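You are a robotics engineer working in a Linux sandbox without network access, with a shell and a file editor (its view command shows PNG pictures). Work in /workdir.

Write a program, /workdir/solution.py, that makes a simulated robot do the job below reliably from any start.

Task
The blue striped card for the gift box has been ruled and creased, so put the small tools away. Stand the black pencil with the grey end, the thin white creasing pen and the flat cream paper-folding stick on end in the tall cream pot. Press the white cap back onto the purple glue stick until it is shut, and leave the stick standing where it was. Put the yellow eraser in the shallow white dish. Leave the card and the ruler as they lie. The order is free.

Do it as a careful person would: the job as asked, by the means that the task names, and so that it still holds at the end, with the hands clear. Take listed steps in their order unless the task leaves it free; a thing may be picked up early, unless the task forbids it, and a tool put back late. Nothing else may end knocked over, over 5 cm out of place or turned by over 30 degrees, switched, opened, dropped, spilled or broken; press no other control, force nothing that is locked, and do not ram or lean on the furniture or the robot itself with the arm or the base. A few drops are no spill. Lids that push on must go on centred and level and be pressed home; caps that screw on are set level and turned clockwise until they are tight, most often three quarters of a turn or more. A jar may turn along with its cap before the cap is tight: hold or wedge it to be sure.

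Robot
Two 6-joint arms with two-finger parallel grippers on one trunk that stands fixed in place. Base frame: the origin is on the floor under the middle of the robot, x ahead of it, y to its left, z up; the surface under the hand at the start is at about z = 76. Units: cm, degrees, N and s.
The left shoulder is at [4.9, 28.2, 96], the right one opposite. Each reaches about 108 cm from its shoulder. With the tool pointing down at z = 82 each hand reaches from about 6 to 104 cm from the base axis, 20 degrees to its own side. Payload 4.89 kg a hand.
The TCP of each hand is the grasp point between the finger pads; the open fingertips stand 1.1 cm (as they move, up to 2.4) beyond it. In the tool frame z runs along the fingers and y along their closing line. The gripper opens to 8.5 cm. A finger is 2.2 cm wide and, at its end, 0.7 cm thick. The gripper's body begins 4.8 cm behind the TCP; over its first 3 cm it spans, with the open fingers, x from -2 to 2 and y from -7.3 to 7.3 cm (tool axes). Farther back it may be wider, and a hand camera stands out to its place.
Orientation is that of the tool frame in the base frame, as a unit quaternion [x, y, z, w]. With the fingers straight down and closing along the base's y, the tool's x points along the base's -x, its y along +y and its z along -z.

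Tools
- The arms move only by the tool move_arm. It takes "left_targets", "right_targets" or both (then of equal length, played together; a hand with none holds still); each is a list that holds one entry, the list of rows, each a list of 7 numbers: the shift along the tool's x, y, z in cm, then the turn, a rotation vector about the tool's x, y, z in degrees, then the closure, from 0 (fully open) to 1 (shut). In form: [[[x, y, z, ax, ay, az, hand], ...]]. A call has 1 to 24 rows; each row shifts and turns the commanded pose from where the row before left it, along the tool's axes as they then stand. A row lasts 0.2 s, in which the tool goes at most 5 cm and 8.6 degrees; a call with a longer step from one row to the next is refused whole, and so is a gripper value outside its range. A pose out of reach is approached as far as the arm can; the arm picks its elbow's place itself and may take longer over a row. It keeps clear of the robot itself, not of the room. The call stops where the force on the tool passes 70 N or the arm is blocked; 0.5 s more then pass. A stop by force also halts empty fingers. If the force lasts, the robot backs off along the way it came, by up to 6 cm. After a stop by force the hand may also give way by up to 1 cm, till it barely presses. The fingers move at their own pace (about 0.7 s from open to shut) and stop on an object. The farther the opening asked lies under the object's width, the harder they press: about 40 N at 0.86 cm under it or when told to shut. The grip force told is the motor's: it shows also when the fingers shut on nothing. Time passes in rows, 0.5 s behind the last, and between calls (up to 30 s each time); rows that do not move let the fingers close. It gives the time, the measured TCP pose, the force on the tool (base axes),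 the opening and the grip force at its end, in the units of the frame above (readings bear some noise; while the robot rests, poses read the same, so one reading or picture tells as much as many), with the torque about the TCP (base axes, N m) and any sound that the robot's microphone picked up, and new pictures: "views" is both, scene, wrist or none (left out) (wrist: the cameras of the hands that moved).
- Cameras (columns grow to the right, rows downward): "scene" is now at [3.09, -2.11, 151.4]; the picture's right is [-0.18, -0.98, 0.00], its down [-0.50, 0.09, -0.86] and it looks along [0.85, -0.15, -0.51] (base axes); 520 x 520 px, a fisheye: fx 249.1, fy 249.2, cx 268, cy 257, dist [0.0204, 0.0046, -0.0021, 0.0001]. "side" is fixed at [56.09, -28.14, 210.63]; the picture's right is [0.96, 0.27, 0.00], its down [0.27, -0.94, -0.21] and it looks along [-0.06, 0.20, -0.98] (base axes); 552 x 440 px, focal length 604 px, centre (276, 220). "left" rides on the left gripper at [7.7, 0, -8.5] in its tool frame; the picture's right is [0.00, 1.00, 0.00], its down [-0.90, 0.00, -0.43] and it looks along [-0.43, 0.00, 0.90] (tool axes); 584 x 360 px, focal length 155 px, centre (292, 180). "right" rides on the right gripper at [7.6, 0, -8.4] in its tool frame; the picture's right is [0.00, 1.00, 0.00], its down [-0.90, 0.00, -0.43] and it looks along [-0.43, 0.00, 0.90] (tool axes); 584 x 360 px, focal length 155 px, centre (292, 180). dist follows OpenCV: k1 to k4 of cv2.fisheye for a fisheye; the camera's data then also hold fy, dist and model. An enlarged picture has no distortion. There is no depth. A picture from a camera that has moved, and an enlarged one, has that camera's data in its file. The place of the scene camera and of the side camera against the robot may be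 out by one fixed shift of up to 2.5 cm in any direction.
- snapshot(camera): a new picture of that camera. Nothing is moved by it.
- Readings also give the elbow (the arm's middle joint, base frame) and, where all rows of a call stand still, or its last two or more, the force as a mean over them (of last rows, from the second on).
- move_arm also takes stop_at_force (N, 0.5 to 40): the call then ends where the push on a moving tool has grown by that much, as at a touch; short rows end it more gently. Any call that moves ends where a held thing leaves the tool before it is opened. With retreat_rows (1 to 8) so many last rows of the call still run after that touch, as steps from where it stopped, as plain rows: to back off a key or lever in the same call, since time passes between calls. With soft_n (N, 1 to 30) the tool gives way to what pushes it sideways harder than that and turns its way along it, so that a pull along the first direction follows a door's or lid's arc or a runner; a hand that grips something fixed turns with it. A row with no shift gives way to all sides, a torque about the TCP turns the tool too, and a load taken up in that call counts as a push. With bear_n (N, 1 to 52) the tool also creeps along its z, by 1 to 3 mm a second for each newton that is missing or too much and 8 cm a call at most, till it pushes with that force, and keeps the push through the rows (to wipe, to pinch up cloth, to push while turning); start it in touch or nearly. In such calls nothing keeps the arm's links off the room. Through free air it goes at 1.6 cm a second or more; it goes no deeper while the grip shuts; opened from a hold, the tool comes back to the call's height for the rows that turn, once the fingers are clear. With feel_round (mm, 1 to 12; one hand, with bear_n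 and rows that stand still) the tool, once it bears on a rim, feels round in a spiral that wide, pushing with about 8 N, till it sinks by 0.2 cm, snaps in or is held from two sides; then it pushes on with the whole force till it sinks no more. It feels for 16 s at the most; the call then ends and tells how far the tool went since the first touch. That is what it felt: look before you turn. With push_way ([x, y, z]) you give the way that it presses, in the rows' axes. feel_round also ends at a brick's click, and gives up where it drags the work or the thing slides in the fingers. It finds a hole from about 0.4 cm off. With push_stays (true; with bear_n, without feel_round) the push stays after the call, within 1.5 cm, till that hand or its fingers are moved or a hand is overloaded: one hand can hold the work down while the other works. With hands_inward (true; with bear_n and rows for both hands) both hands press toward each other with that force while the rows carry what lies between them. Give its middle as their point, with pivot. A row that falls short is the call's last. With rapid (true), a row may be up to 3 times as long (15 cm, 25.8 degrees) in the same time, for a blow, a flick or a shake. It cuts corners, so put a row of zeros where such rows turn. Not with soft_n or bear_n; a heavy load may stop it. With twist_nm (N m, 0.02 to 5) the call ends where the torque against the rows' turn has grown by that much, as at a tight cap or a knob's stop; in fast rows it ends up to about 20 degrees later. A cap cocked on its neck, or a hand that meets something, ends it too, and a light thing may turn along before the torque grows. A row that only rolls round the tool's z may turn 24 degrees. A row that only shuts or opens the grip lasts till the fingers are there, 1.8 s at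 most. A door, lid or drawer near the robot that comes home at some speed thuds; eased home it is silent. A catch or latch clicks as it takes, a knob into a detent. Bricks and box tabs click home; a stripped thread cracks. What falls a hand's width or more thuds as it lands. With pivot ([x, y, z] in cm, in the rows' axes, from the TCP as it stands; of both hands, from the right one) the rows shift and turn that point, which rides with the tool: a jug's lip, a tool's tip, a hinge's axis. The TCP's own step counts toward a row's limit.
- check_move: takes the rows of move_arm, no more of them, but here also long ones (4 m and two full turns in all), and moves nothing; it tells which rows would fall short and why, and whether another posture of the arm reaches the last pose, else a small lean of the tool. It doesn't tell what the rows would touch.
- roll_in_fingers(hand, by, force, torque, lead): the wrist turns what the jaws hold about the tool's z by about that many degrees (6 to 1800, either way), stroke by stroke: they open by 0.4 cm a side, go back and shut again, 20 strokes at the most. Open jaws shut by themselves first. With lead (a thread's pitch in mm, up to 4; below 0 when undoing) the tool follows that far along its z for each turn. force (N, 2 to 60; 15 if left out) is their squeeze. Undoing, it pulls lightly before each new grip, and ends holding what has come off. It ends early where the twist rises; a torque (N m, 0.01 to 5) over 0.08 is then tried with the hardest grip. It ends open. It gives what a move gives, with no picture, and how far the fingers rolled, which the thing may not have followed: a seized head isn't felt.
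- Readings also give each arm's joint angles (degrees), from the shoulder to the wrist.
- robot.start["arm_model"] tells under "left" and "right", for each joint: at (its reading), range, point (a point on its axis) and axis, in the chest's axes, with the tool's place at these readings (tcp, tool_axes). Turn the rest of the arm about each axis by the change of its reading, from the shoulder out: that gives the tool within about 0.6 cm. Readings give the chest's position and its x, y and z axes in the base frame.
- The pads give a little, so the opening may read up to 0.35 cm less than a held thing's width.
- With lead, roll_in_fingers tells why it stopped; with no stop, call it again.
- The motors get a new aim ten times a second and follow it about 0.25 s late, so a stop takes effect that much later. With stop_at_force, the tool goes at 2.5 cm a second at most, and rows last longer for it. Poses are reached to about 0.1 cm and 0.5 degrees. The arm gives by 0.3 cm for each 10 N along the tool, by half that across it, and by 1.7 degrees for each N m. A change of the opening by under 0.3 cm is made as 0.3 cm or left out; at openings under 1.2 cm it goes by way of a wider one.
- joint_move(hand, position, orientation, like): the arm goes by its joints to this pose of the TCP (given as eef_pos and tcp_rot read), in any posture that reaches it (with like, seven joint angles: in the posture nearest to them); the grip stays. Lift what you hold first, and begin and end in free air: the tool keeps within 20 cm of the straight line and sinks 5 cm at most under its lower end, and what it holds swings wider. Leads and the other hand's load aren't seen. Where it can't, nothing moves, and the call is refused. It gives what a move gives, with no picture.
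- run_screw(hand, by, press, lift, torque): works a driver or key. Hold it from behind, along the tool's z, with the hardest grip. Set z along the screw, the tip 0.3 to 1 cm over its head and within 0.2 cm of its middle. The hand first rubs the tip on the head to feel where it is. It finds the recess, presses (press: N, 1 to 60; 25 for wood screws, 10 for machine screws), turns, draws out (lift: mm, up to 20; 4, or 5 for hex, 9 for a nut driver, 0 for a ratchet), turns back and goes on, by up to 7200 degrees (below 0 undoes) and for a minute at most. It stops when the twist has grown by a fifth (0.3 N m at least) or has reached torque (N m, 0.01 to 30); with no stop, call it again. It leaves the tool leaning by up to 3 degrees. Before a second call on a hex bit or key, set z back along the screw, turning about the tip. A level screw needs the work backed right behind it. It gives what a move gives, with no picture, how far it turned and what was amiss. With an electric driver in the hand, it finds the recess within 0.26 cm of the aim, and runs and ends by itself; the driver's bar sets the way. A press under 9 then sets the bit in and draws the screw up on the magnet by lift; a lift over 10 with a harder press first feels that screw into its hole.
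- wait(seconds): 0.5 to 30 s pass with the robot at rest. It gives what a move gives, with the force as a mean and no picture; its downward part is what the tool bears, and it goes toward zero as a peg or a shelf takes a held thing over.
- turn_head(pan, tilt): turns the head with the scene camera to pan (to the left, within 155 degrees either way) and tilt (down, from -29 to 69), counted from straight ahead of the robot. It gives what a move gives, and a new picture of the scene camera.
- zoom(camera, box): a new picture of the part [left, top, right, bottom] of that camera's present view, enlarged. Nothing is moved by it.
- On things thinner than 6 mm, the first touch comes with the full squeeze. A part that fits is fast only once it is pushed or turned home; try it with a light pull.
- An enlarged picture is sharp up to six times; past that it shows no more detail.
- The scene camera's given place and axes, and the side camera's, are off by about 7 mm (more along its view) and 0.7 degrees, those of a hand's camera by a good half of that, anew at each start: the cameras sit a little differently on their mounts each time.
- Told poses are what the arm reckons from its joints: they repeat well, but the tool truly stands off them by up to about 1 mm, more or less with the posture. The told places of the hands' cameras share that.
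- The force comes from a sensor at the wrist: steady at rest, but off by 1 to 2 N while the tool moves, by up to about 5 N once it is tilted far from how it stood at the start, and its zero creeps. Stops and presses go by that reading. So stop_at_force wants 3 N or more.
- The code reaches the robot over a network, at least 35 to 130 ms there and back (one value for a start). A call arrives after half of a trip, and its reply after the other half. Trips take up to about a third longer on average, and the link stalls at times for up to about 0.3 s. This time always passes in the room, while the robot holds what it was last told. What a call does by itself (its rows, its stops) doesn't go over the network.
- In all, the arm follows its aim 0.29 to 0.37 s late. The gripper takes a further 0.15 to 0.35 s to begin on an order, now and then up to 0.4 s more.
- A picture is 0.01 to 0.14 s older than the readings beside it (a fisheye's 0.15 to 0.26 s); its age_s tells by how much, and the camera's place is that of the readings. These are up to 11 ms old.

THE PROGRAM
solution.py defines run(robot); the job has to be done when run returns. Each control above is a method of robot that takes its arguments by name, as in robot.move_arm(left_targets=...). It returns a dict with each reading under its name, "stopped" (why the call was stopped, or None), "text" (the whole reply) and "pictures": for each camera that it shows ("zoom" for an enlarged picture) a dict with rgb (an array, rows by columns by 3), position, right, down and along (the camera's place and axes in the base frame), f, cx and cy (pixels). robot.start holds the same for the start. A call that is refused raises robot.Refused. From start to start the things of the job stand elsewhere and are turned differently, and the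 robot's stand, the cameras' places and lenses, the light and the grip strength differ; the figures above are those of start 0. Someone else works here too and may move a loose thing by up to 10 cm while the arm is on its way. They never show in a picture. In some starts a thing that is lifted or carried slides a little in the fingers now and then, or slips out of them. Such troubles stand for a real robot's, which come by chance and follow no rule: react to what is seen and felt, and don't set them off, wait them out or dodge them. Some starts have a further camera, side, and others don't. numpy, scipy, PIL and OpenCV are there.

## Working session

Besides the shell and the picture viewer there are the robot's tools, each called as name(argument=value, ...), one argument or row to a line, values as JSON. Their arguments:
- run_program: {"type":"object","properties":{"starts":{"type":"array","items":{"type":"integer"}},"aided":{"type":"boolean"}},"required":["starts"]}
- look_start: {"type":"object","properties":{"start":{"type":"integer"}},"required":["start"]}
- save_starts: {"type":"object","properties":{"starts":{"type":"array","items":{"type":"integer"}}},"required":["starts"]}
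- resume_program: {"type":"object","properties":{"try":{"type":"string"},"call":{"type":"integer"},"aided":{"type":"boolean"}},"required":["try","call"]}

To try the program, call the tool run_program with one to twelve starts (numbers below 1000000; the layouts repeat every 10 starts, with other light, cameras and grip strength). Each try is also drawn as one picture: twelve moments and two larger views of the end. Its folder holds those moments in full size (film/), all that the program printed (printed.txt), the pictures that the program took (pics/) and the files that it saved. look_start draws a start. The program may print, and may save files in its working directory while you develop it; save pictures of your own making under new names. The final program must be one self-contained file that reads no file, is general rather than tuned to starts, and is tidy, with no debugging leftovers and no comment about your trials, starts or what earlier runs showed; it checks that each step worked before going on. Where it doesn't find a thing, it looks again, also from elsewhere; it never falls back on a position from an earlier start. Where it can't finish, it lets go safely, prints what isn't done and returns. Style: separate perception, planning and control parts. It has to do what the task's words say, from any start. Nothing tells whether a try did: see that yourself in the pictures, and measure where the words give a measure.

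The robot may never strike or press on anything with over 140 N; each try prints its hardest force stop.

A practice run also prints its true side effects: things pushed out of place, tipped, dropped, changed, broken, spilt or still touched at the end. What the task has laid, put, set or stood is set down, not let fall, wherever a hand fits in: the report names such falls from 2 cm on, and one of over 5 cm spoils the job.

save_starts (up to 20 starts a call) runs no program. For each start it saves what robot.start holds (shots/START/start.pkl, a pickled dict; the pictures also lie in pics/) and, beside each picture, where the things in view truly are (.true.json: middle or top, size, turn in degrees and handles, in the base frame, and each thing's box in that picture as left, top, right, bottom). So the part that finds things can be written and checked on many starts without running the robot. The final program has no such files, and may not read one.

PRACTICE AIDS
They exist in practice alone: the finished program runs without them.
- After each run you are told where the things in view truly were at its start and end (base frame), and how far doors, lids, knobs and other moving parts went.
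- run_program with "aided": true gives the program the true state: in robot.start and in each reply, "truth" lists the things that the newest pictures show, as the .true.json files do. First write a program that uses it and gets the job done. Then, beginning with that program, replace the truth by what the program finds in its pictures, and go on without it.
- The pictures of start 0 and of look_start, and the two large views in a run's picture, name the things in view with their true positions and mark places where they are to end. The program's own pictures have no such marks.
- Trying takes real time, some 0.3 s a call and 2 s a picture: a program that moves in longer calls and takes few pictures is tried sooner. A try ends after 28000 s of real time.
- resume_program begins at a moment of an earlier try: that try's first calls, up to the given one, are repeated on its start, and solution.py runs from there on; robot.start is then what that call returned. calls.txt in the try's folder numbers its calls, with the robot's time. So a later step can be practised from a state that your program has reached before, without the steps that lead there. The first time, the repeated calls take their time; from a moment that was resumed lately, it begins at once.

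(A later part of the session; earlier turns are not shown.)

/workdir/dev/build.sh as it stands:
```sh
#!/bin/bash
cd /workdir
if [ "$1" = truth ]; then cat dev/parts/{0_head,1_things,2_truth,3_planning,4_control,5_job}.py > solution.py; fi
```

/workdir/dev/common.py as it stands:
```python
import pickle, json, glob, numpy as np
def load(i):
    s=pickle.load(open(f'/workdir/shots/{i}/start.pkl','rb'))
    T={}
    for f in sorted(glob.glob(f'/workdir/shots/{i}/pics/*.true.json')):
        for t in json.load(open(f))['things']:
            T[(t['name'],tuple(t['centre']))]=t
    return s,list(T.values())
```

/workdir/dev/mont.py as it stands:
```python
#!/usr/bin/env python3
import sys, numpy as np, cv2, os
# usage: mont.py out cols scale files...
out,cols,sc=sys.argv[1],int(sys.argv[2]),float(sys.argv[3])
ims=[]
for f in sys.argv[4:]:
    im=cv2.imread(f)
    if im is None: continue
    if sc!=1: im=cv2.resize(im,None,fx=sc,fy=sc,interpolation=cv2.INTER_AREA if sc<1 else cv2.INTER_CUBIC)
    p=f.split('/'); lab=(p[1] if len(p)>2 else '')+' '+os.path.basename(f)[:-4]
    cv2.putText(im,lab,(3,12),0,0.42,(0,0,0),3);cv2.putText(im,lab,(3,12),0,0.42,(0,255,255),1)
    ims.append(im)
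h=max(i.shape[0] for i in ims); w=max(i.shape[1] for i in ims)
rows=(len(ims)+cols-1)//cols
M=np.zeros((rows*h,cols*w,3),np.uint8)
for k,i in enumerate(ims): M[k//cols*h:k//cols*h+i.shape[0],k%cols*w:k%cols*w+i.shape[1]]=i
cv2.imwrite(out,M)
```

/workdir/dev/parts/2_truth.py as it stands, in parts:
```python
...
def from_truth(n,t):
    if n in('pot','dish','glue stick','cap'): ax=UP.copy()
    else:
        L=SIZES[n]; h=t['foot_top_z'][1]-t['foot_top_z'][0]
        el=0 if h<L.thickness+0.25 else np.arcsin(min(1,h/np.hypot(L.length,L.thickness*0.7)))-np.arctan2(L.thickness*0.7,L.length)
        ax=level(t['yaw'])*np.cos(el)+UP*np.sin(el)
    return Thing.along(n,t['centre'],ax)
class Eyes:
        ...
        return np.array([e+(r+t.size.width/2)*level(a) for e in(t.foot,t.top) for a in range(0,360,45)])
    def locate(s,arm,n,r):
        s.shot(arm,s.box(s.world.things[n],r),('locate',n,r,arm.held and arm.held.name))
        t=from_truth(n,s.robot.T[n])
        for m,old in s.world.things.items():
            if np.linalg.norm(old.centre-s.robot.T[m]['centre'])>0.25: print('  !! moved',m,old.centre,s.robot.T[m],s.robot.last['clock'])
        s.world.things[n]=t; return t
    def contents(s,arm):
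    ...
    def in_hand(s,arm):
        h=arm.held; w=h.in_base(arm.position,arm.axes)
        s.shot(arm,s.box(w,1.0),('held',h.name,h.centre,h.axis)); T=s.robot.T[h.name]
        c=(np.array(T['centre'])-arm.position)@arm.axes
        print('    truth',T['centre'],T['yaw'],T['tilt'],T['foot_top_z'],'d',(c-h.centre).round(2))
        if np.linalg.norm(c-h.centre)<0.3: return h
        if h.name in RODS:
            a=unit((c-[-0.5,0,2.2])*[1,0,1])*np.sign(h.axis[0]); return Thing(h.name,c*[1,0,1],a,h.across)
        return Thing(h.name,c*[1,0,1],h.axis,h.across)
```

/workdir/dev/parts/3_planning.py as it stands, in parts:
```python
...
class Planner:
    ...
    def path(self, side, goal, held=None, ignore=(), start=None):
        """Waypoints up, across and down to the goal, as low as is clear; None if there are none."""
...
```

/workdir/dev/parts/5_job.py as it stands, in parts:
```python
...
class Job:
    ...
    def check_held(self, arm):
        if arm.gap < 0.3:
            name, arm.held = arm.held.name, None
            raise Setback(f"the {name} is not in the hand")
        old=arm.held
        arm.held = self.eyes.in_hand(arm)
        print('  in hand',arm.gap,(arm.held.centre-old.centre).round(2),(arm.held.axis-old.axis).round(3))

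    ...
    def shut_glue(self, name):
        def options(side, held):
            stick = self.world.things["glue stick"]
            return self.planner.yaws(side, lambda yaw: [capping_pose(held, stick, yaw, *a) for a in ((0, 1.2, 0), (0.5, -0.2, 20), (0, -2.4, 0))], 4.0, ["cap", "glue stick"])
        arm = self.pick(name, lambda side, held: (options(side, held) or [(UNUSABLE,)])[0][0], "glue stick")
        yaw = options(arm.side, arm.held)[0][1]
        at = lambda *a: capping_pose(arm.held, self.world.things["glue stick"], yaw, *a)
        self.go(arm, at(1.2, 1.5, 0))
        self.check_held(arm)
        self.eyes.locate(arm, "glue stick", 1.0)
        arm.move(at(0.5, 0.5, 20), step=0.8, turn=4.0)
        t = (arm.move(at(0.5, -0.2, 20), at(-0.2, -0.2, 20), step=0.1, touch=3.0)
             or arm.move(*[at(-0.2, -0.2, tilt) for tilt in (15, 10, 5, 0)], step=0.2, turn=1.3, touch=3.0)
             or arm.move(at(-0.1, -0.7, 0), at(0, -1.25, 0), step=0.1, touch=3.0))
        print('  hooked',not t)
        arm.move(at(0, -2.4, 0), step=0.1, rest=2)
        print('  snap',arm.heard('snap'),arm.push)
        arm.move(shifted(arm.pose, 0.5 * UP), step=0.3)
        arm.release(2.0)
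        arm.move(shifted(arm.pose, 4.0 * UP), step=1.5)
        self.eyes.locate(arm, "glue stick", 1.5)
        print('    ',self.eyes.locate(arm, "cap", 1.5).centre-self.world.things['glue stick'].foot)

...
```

run_program(
  starts=[0],
  aided=true,
)

```text
start 0: the program crashed; ended at 51 s after 40 calls; force stops 0; side effects: none; picture: runs/009_start0/film.png
truly, at the start (base frame, cm): graphite pencil middle [72.1, 27.5, 76.4], turned -134.0 degrees; brush pot middle [47.7, 2.2, 80.5], turned -115.0 degrees; creasing pen middle [81.0, -9.4, 76.5], turned -104.0 degrees; paper burnisher middle [70.7, -11.5, 76.3], turned 72.0 degrees; glue stick middle [40.9, -3.5, 79.7], turned 127.0 degrees; eraser middle [66.6, 2.6, 76.5], turned -148.0 degrees; bead dish middle [51.9, -30.7, 77.9], turned 5.0 degrees; striped card middle [77.5, 20.4, 76.0], its own corners [[62.5, 31.4, 76.0], [62.3, 10.0, 76.0], [92.0, 9.6, 76.0], [92.2, 31.1, 76.0]], 100% lying open; gift tag middle [67.0, -26.0, 76.0], its own corners [[62.3, -23.4, 76.0], [62.8, -29.4, 76.0], [71.7, -28.6, 76.0], [71.2, -22.6, 76.0]], 100% lying open; bonbon charm middle [70.4, 39.0, 76.3], turned -117.0 degrees; glue stick cap middle [48.0, 10.0, 77.2], turned -90.0 degrees; gift tag middle [66.5, -35.5, 76.0], its own corners [[62.4, -32.0, 76.0], [61.7, -37.9, 76.0], [70.6, -39.0, 76.0], [71.3, -33.1, 76.0]], 100% lying open
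truly, at the end (base frame, cm): graphite pencil middle [72.1, 27.5, 76.4], turned -134.0 degrees; brush pot middle [55.3, -2.7, 80.5], turned -107.0 degrees; creasing pen middle [81.0, -9.4, 76.5], turned -104.0 degrees; paper burnisher middle [70.7, -11.5, 76.3], turned 72.0 degrees; glue stick middle [40.9, -3.5, 79.7], turned 126.0 degrees; eraser middle [66.6, 2.6, 76.5], turned -148.0 degrees; bead dish middle [51.9, -30.7, 77.9], turned 5.0 degrees; glue stick cap middle [40.9, -3.5, 83.1], turned -105.0 degrees; gift tag middle [67.0, -26.0, 76.0], its own corners [[62.3, -23.4, 76.0], [62.8, -29.4, 76.0], [71.7, -28.6, 76.0], [71.2, -22.6, 76.0]], 100% lying open; gift tag middle [66.5, -35.5, 76.0], its own corners [[62.4, -32.0, 76.0], [61.7, -37.9, 76.0], [70.6, -39.0, 76.0], [71.3, -33.1, 76.0]], 100% lying open
cap 4.1 7.9
  grasp cap 4.7 right [48.  10.  79.1 60.   0. ] 4.06
  !! moved pot [47.7  2.2 80.5] {'name': 'brush pot', 'centre': [55.3, -2.7, 80.5], 'size': [6.4, 6.2, 9.0], 'yaw': -107.0, 'tilt': 0, 'foot_top_z': [76.0, 85.0]} 17.3
  gap 2.21 39.8 0.1
    truth [47.9, 10.0, 80.3] -90.0 0 [79.1, 81.6] d [ 0.01  0.08 -0.03]
  in hand 2.21 [0. 0. 0.] [0. 0. 0.]
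    truth [41.7, -2.7, 86.3] -105.0 0 [85.0, 87.5] d [ 0.01  0.03 -0.1 ]
  in hand 2.21 [0. 0. 0.] [0. 0. 0.]
  !! moved pot [47.7  2.2 80.5] {'name': 'brush pot', 'centre': [55.3, -2.7, 80.5], 'size': [6.4, 6.2, 9.0], 'yaw': -107.0, 'tilt': 0, 'foot_top_z': [76.0, 85.0]} 28.2
  hooked False
  [ ['heard: snap'] 46.1 ]
  snap True 16.9
  !! moved pot [47.7  2.2 80.5] {'name': 'brush pot', 'centre': [55.3, -2.7, 80.5], 'size': [6.4, 6.2, 9.0], 'yaw': -107.0, 'tilt': 0, 'foot_top_z': [76.0, 85.0]} 51.1
Traceback (most recent call last):
  File "solution.py", line 798, in run
    job.run()
    ~~~~~~~^^
  File "solution.py", line 778, in run
    step(name)
    ~~~~^^^^^^
  File "solution.py", line 767, in shut_glue
    print('    ',self.eyes.locate(arm, "cap", 1.5).centre-self.world.things['glue stick'].foot)
                 ~~~~~~~~~~~~~~~~^^^^^^^^^^^^^^^^^
  File "solution.py", line 195, in locate
    s.shot(arm,s.box(s.world.things[n],r),('locate',n,r,arm.held and arm.held.name))
                     ~~~~~~~~~~~~~~^^^
KeyError: 'cap'
```

```bash
cd /workdir && python - <<'E'
p='/workdir/dev/parts/2_truth.py'
s=open(p).read()
s=s.replace("""        for m,old in s.world.things.items():
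            if np.linalg.norm(old.centre-s.robot.T[m]['centre'])>0.25: print('  !! moved',m,old.centre,s.robot.T[m],s.robot.last['clock'])
""","""        for m,old in list(s.world.things.items()):
            if np.linalg.norm(old.centre-s.robot.T[m]['centre'])>0.25 and old.centre[2]<81:
                print('  !! moved',m,old.centre,s.robot.T[m]['centre'],s.robot.last['clock'],arm.position); s.world.things[m]=from_truth(m,s.robot.T[m])
""")
s=s.replace("""    def locate(s,arm,n,r):
""","""    def locate(s,arm,n,r):
        if n not in s.world.things: s.world.things[n]=from_truth(n,s.robot.T[n])
""")
s=s.replace("""        print('    truth',T['centre'],T['yaw'],T['tilt'],T['foot_top_z'],'d',(c-h.centre).round(2))
        if np.linalg.norm(c-h.centre)<0.3: return h
""","""        if np.linalg.norm(c-h.centre)<0.3: return h
        print('    truth',T['centre'],T['yaw'],T['tilt'],T['foot_top_z'],'d',(c-h.centre).round(2))
""")
open(p,'w').write(s)
p='/workdir/dev/parts/5_job.py'
s=open(p).read()
s=s.replace("""        print('  hooked',not t)""","""        print('  hooked',not t,(arm.pose-at(0,0,0)).round(2),arm.reply[arm.side+'_wrist_force'])""")
s=s.replace("""        print('  in hand',arm.gap,(arm.held.centre-old.centre).round(2),(arm.held.axis-old.axis).round(3))""","""        if arm.held is not old: print('  in hand',arm.gap,(arm.held.centre-old.centre).round(2),(arm.held.axis-old.axis).round(3))""")
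open(p,'w').write(s)
E
dev/build.sh truth; sed -n 20,45p runs/009_start0/calls.txt | cut -c1-200
```

```text
20 15.3 s zoom
21 17.3 s move_arm
22 17.4 s zoom
23 19.7 s move_arm
24 20.6 s move_arm
25 22.6 s move_arm
26 23.9 s move_arm
27 24.0 s zoom
28 28.2 s move_arm
29 28.3 s zoom
30 28.4 s zoom
31 30.2 s move_arm
32 34.1 s move_arm
33 38.1 s move_arm
34 39.6 s move_arm
35 42.9 s move_arm
36 46.1 s move_arm
37 47.2 s move_arm
38 49.4 s move_arm
39 51.1 s move_arm
40 51.2 s zoom
```

run_program(
  starts=[0],
  aided=true,
)

```text
start 0: the program ran to its end; ended at 270 s after 209 calls; force stops 0; side effects: none; picture: runs/010_start0/film.png
truly, at the start (base frame, cm): graphite pencil middle [72.1, 27.5, 76.4], turned -134.0 degrees; brush pot middle [47.7, 2.2, 80.5], turned -115.0 degrees; creasing pen middle [81.0, -9.4, 76.5], turned -104.0 degrees; paper burnisher middle [70.7, -11.5, 76.3], turned 72.0 degrees; glue stick middle [40.9, -3.5, 79.7], turned 127.0 degrees; eraser middle [66.6, 2.6, 76.5], turned -148.0 degrees; bead dish middle [51.9, -30.7, 77.9], turned 5.0 degrees; striped card middle [77.5, 20.4, 76.0], its own corners [[62.5, 31.4, 76.0], [62.3, 10.0, 76.0], [92.0, 9.6, 76.0], [92.2, 31.1, 76.0]], 100% lying open; gift tag middle [67.0, -26.0, 76.0], its own corners [[62.3, -23.4, 76.0], [62.8, -29.4, 76.0], [71.7, -28.6, 76.0], [71.2, -22.6, 76.0]], 100% lying open; bonbon charm middle [70.4, 39.0, 76.3], turned -117.0 degrees; glue stick cap middle [48.0, 10.0, 77.2], turned -90.0 degrees; gift tag middle [66.5, -35.5, 76.0], its own corners [[62.4, -32.0, 76.0], [61.7, -37.9, 76.0], [70.6, -39.0, 76.0], [71.3, -33.1, 76.0]], 100% lying open
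truly, at the end (base frame, cm): graphite pencil middle [49.5, 3.3, 83.8], turned 159.0 degrees; brush pot middle [47.7, 2.2, 80.5], turned -115.0 degrees; creasing pen middle [48.0, 0.5, 82.7], turned 172.0 degrees; paper burnisher middle [48.8, 2.0, 82.9], turned 167.0 degrees; glue stick middle [40.9, -3.5, 79.7], turned 126.0 degrees; eraser middle [51.9, -30.6, 77.2], turned -149.0 degrees; bead dish middle [51.9, -30.7, 77.9], turned 5.0 degrees
truly, parts that move: ink pad lid turns from 0 (shut) to 150 (open) degrees: -0 at the start, -0 to -0 on the way, -0 at the end
cap 4.1 7.9
  grasp cap 4.7 right [48.  10.  79.1 60.   0. ] 4.06
  gap 2.21 39.8 -0.1
  hooked True [ 0.    0.   -1.25  0.    0.  ] [-0.6, 0.3, 1.5]
  [ ['heard: snap'] 44.8 ]
  snap True 17.0
     [0.  0.  7.1]
eraser 4.1 49.9
  grasp eraser 5.8 left [66.6  2.6 78.7 32.   0. ] 3.7
SETBACK the dish is out of reach
eraser 54.2 59.5
  grasp eraser 5.7 right [66.6  2.6 78.7 32.   0. ] 3.7
  gap 1.73 39.8 0.1
SETBACK the right arm stopped: stopped in row 14 (right hand): the held thing left the tool; the commanded pose is now the measured one
eraser 83.0 89.2
  grasp eraser 5.7 right [ 59.6 -13.7  78.7  31.    0. ] 3.7
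  gap 1.73 40.1 0.1
  touch True [0.1  0.04 0.12]
     [0.   0.1  1.15]
folding stick 83.0 123.3
  grasp folding stick 5.2 right [ 69.  -16.7  78.8 252.   20. ] 3.8
  desk touch True [ 0.    0.1  -0.25]
  gap 1.98 40.1 0.8
  way 3.0 Insertion(yaw=np.float64(-15.0), lean=np.float64(19.0), foot=array([-1.44888874,  0.38822857,  0.        ]))
  touch True 0.77
    truth [48.8, 1.9, 83.3] 164.0 73 [76.4, 90.3] d [ 0.03 -0.    0.33]
  in hand 1.98 [ 0.03 -0.04  0.33] [-0.029 -0.007  0.07 ]
     folding stick [ 4.2 -1.2 13.2] [-2.2  0.6  0.4]
     pen [34.9 -5.   0.5] [ 31.7 -18.2   0.5]
     pencil [29.7 30.8  0.4] [19.1 19.8  0.4]
pen 83.0 169.9
  grasp pen 11.3 left [82.2 -4.5 78.8 76.  20. ] 2.8
  desk touch True [ 0.02  0.09 -0.19]
  gap 1.22 39.8 0.8
  way 9.3 Insertion(yaw=np.float64(0.0), lean=np.float64(7.0), foot=array([-1. , -1.5, -0. ]))
    truth [49.0, 0.5, 93.7] 179.0 85 [86.8, 100.5] d [-0.09 -0.15  0.27]
  in hand 1.15 [-0.09 -0.02  0.27] [-0.015 -0.003  0.039]
  touch True 0.41
     folding stick [ 4.3 -0.9 13.3] [-2.1  0.5  0.5]
     pen [ 2.5 -2.  13.1] [-1.9 -1.4  0.3]
     pencil [29.7 30.8  0.4] [19.1 19.8  0.4]
pencil 220.4 175.3
  grasp pencil 8.8 left [76.2 31.8 78.8 46.  20. ] 2.55
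  desk touch True [ 0.05  0.01 -0.12]
  gap 0.8 39.8 1.0
  way 7.0 Insertion(yaw=np.float64(0.0), lean=np.float64(7.0), foot=array([-0.5,  1.8,  0. ]))
  touch True 0.46
     folding stick [ 4.3 -0.9 13.3] [-2.1  0.5  0.5]
     pen [ 2.5 -2.  13.1] [-1.9 -1.4  0.3]
     pencil [ 3.5  0.5 15.2] [0.1 1.7 0.4]
```

View /workdir/runs/010_start0/film.png

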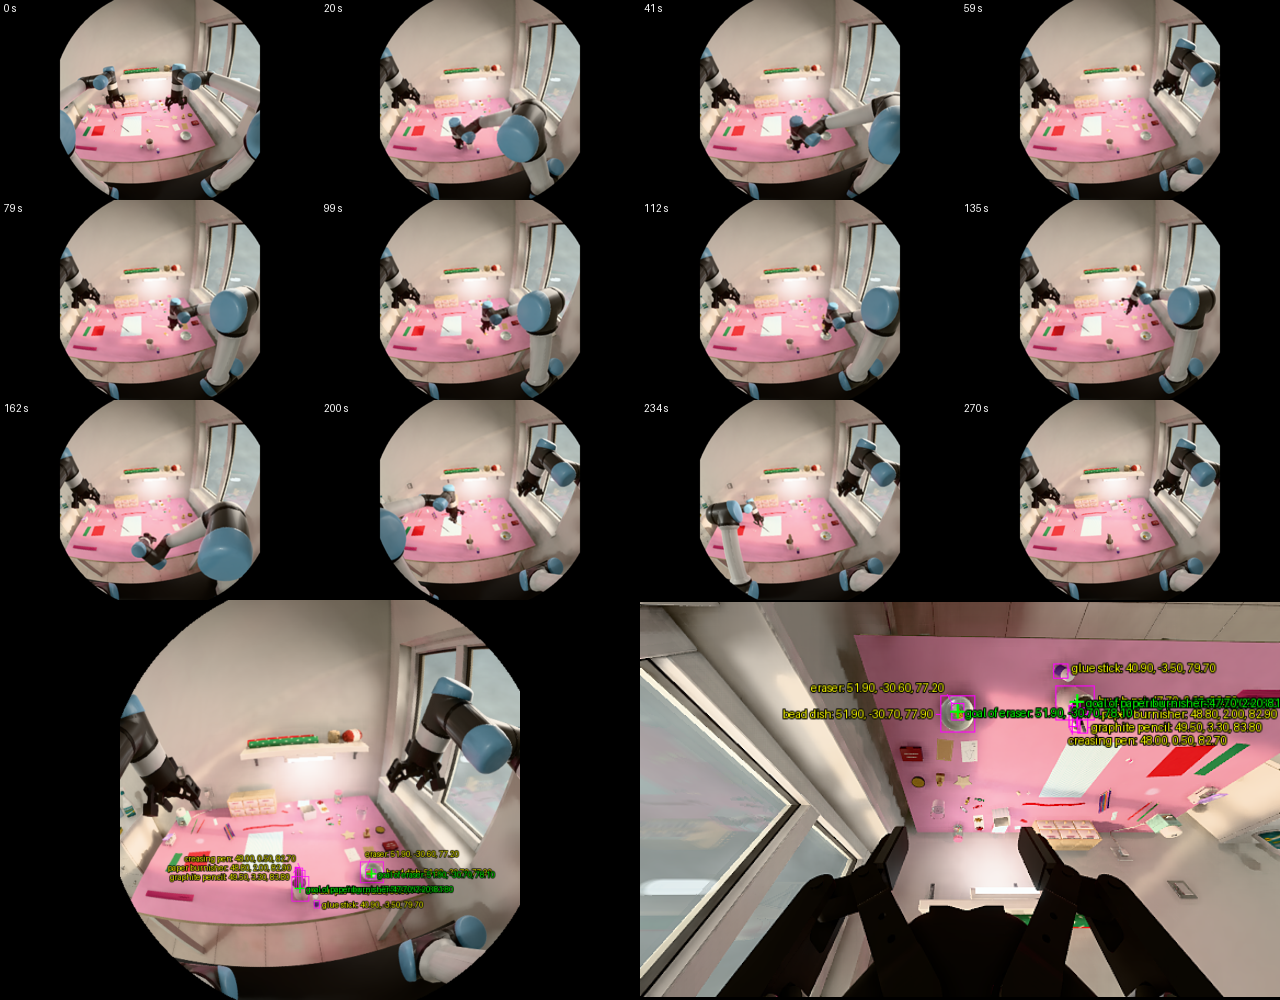

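```bash
cd /workdir && df -h . | tail -1; du -sh runs/010_start0 runs/010_start0/pics; ls runs/010_start0/pics | wc -l; ls runs/010_start0/pics | head -20 | tr '\n' ' '; python - <<'E'
import sys; sys.path[:0]=['dev']
from common import *
import cv2
for i in range(20):
    s,T=load(i); print([(round(s['pictures'][k]['f']),s['pictures'][k]['cx'],s['pictures'][k]['rgb'].shape[:2],'dist' in s['pictures'][k]) for k in('left','right')][0],end=' ')
L=pickle.load(open('runs/010_start0/log.pkl','rb'))['log']
print(); print([(i,e['tag'][:2]) for i,e in enumerate(L) if e['tag'][0] not in('survey','wide')])
import os; os.makedirs('/tmp/v',exist_ok=True)
for i,e in enumerate(L): cv2.imwrite(f'/tmp/v/{i}.png',e['pic']['rgb'][...,::-1])
E
```

```text
/dev/vda        252G  1.7G   80G   3% /
85M	runs/010_start0
192
000_left.json 000_left.png 000_right.json 000_right.png 000_scene.json 000_scene.png 000_side.json 000_side.png 001_zoom.json 001_zoom.png 002_zoom.json 002_zoom.png 008_left.json 008_left.png 009_zoom.json 009_zoom.png 010_zoom.json 010_zoom.png 011_zoom.json 011_zoom.png (155, 292.0, (360, 584), False) (155, 292.0, (360, 584), False) (155, 292.0, (360, 584), False) (155, 292.0, (360, 584), False) (155, 292.0, (360, 584), False) (155, 292.0, (360, 584), False) (155, 292.0, (360, 584), False) (155, 292.0, (360, 584), False) (155, 292.0, (360, 584), False) (155, 292.0, (360, 584), False) (155, 292.0, (360, 584), False) (155, 292.0, (360, 584), False) (155, 292.0, (360, 584), False) (155, 292.0, (360, 584), False) (155, 292.0, (360, 584), False) (155, 292.0, (360, 584), False) (155, 292.0, (360, 584), False) (155, 292.0, (360, 584), False) (155, 292.0, (360, 584), False) (155, 292.0, (360, 584), False) 
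[(0, ('calib',)), (1, ('calib',)), (12, ('locate', 'glue stick')), (13, ('locate', 'cap')), (14, ('locate', 'cap')), (15, ('held', 'cap')), (16, ('held', 'cap')), (17, ('locate', 'glue stick')), (18, ('locate', 'glue stick')), (19, ('locate', 'cap')), (30, ('locate', 'dish')), (31, ('locate', 'eraser')), (32, ('locate', 'eraser')), (33, ('held', 'eraser')), (44, ('locate', 'dish')), (45, ('locate', 'eraser')), (46, ('locate', 'eraser')), (47, ('held', 'eraser')), (48, ('held', 'eraser')), (49, ('locate', 'dish')), (50, ('locate', 'dish')), (51, ('locate', 'eraser')), (52, ('locate', 'pot')), (53, ('locate', 'folding stick')), (54, ('locate', 'folding stick')), (55, ('held', 'folding stick')), (56, ('held', 'folding stick')), (57, ('locate', 'pot')), (58, ('held', 'folding stick')), (59, ('contents',)), (60, ('locate', 'pot')), (61, ('contents',)), (62, ('locate', 'pot')), (63, ('locate', 'pen')), (64, ('locate', 'pen')), (65, ('held', 'pen')), (66, ('held', 'pen')), (67, ('locate', 'pot')), (68, ('held', 'pen')), (69, ('contents',)), (70, ('locate', 'pot')), (71, ('contents',)), (72, ('locate', 'pot')), (73, ('locate', 'pencil')), (74, ('locate', 'pencil')), (75, ('held', 'pencil')), (76, ('held', 'pencil')), (77, ('locate', 'pot')), (78, ('held', 'pencil')), (79, ('contents',)), (80, ('locate', 'pot')), (81, ('contents',))]
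```

```bash
cd /workdir && python dev/mont.py dev/a.png 4 0.66 /tmp/v/{0,14,16,17,18,32,48,51,54,55,57,64,66,67,74,76,77,78,79,81}.png
```

```text
(no output)
```

View /workdir/dev/a.png

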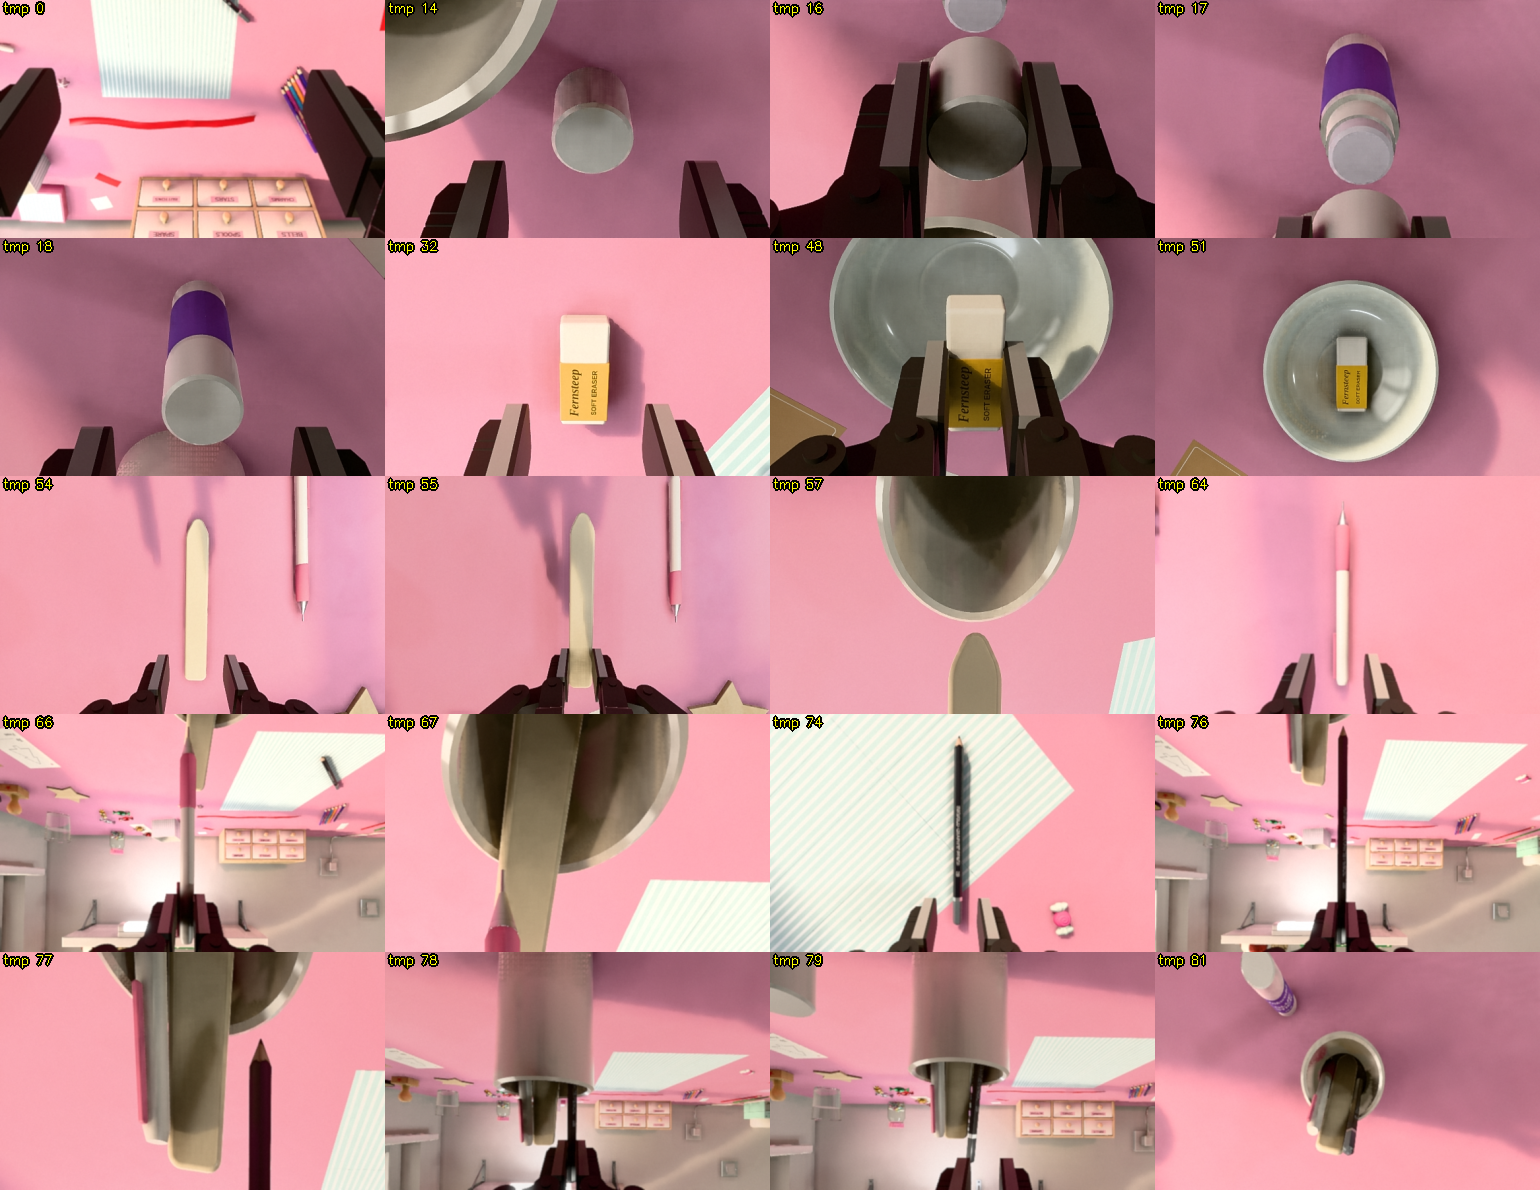

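```bash
cd /workdir && cat runs/010_start0/pics/009_zoom.json; echo; cat runs/010_start0/pics/008_left.json; python - <<'E'
import pickle,numpy as np,cv2
L=pickle.load(open('runs/010_start0/log.pkl','rb'))['log']
out=[]
for i0 in (3,8):
    P=[L[i]['pic'] for i in range(i0,i0+4)]
    print([(p['f'],p['cx'],p['cy'],p['position']) for p in P])
    M=np.zeros((720,1170,3),np.uint8)
    for p in P:
        x=int(round(P[0]['cx']-p['cx'])); y=int(round(P[0]['cy']-p['cy'])); M[y:y+360,x:x+584]=p['rgb']
    out.append(M)
cv2.imwrite('dev/a.png',np.vstack(out)[...,::-1])
E
```

```text
{"position": [31.6, 29.88, 132.84], "right": [-0.0004, 1.0, 0.0042], "down": [0.6757, -0.0028, 0.7371], "along": [0.7371, 0.0032, -0.6757], "f": 620.2, "cx": 608.0, "cy": 640.0, "age_s": 0.053}
{"position": [31.6, 29.88, 132.84], "right": [-0.0004, 1.0, 0.0042], "down": [0.6757, -0.0028, 0.7371], "along": [0.7371, 0.0032, -0.6757], "f": 155.1, "cx": 292.0, "cy": 180.0, "age_s": 0.052}[(620.2, 608.0, 640.0, array([ 31.6 ,  29.88, 132.84])), (620.2, 608.0, 288.0, array([ 31.6 ,  29.88, 132.84])), (620.2, 32.0, 640.0, array([ 31.6 ,  29.88, 132.84])), (620.2, 32.0, 288.0, array([ 31.6 ,  29.88, 132.84]))]
[(620.2, 424.0, 640.0, array([ 31.69, -29.97, 132.94])), (620.2, 424.0, 288.0, array([ 31.69, -29.97, 132.94])), (620.2, -152.0, 640.0, array([ 31.69, -29.97, 132.94])), (620.2, -152.0, 288.0, array([ 31.69, -29.97, 132.94]))]
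```

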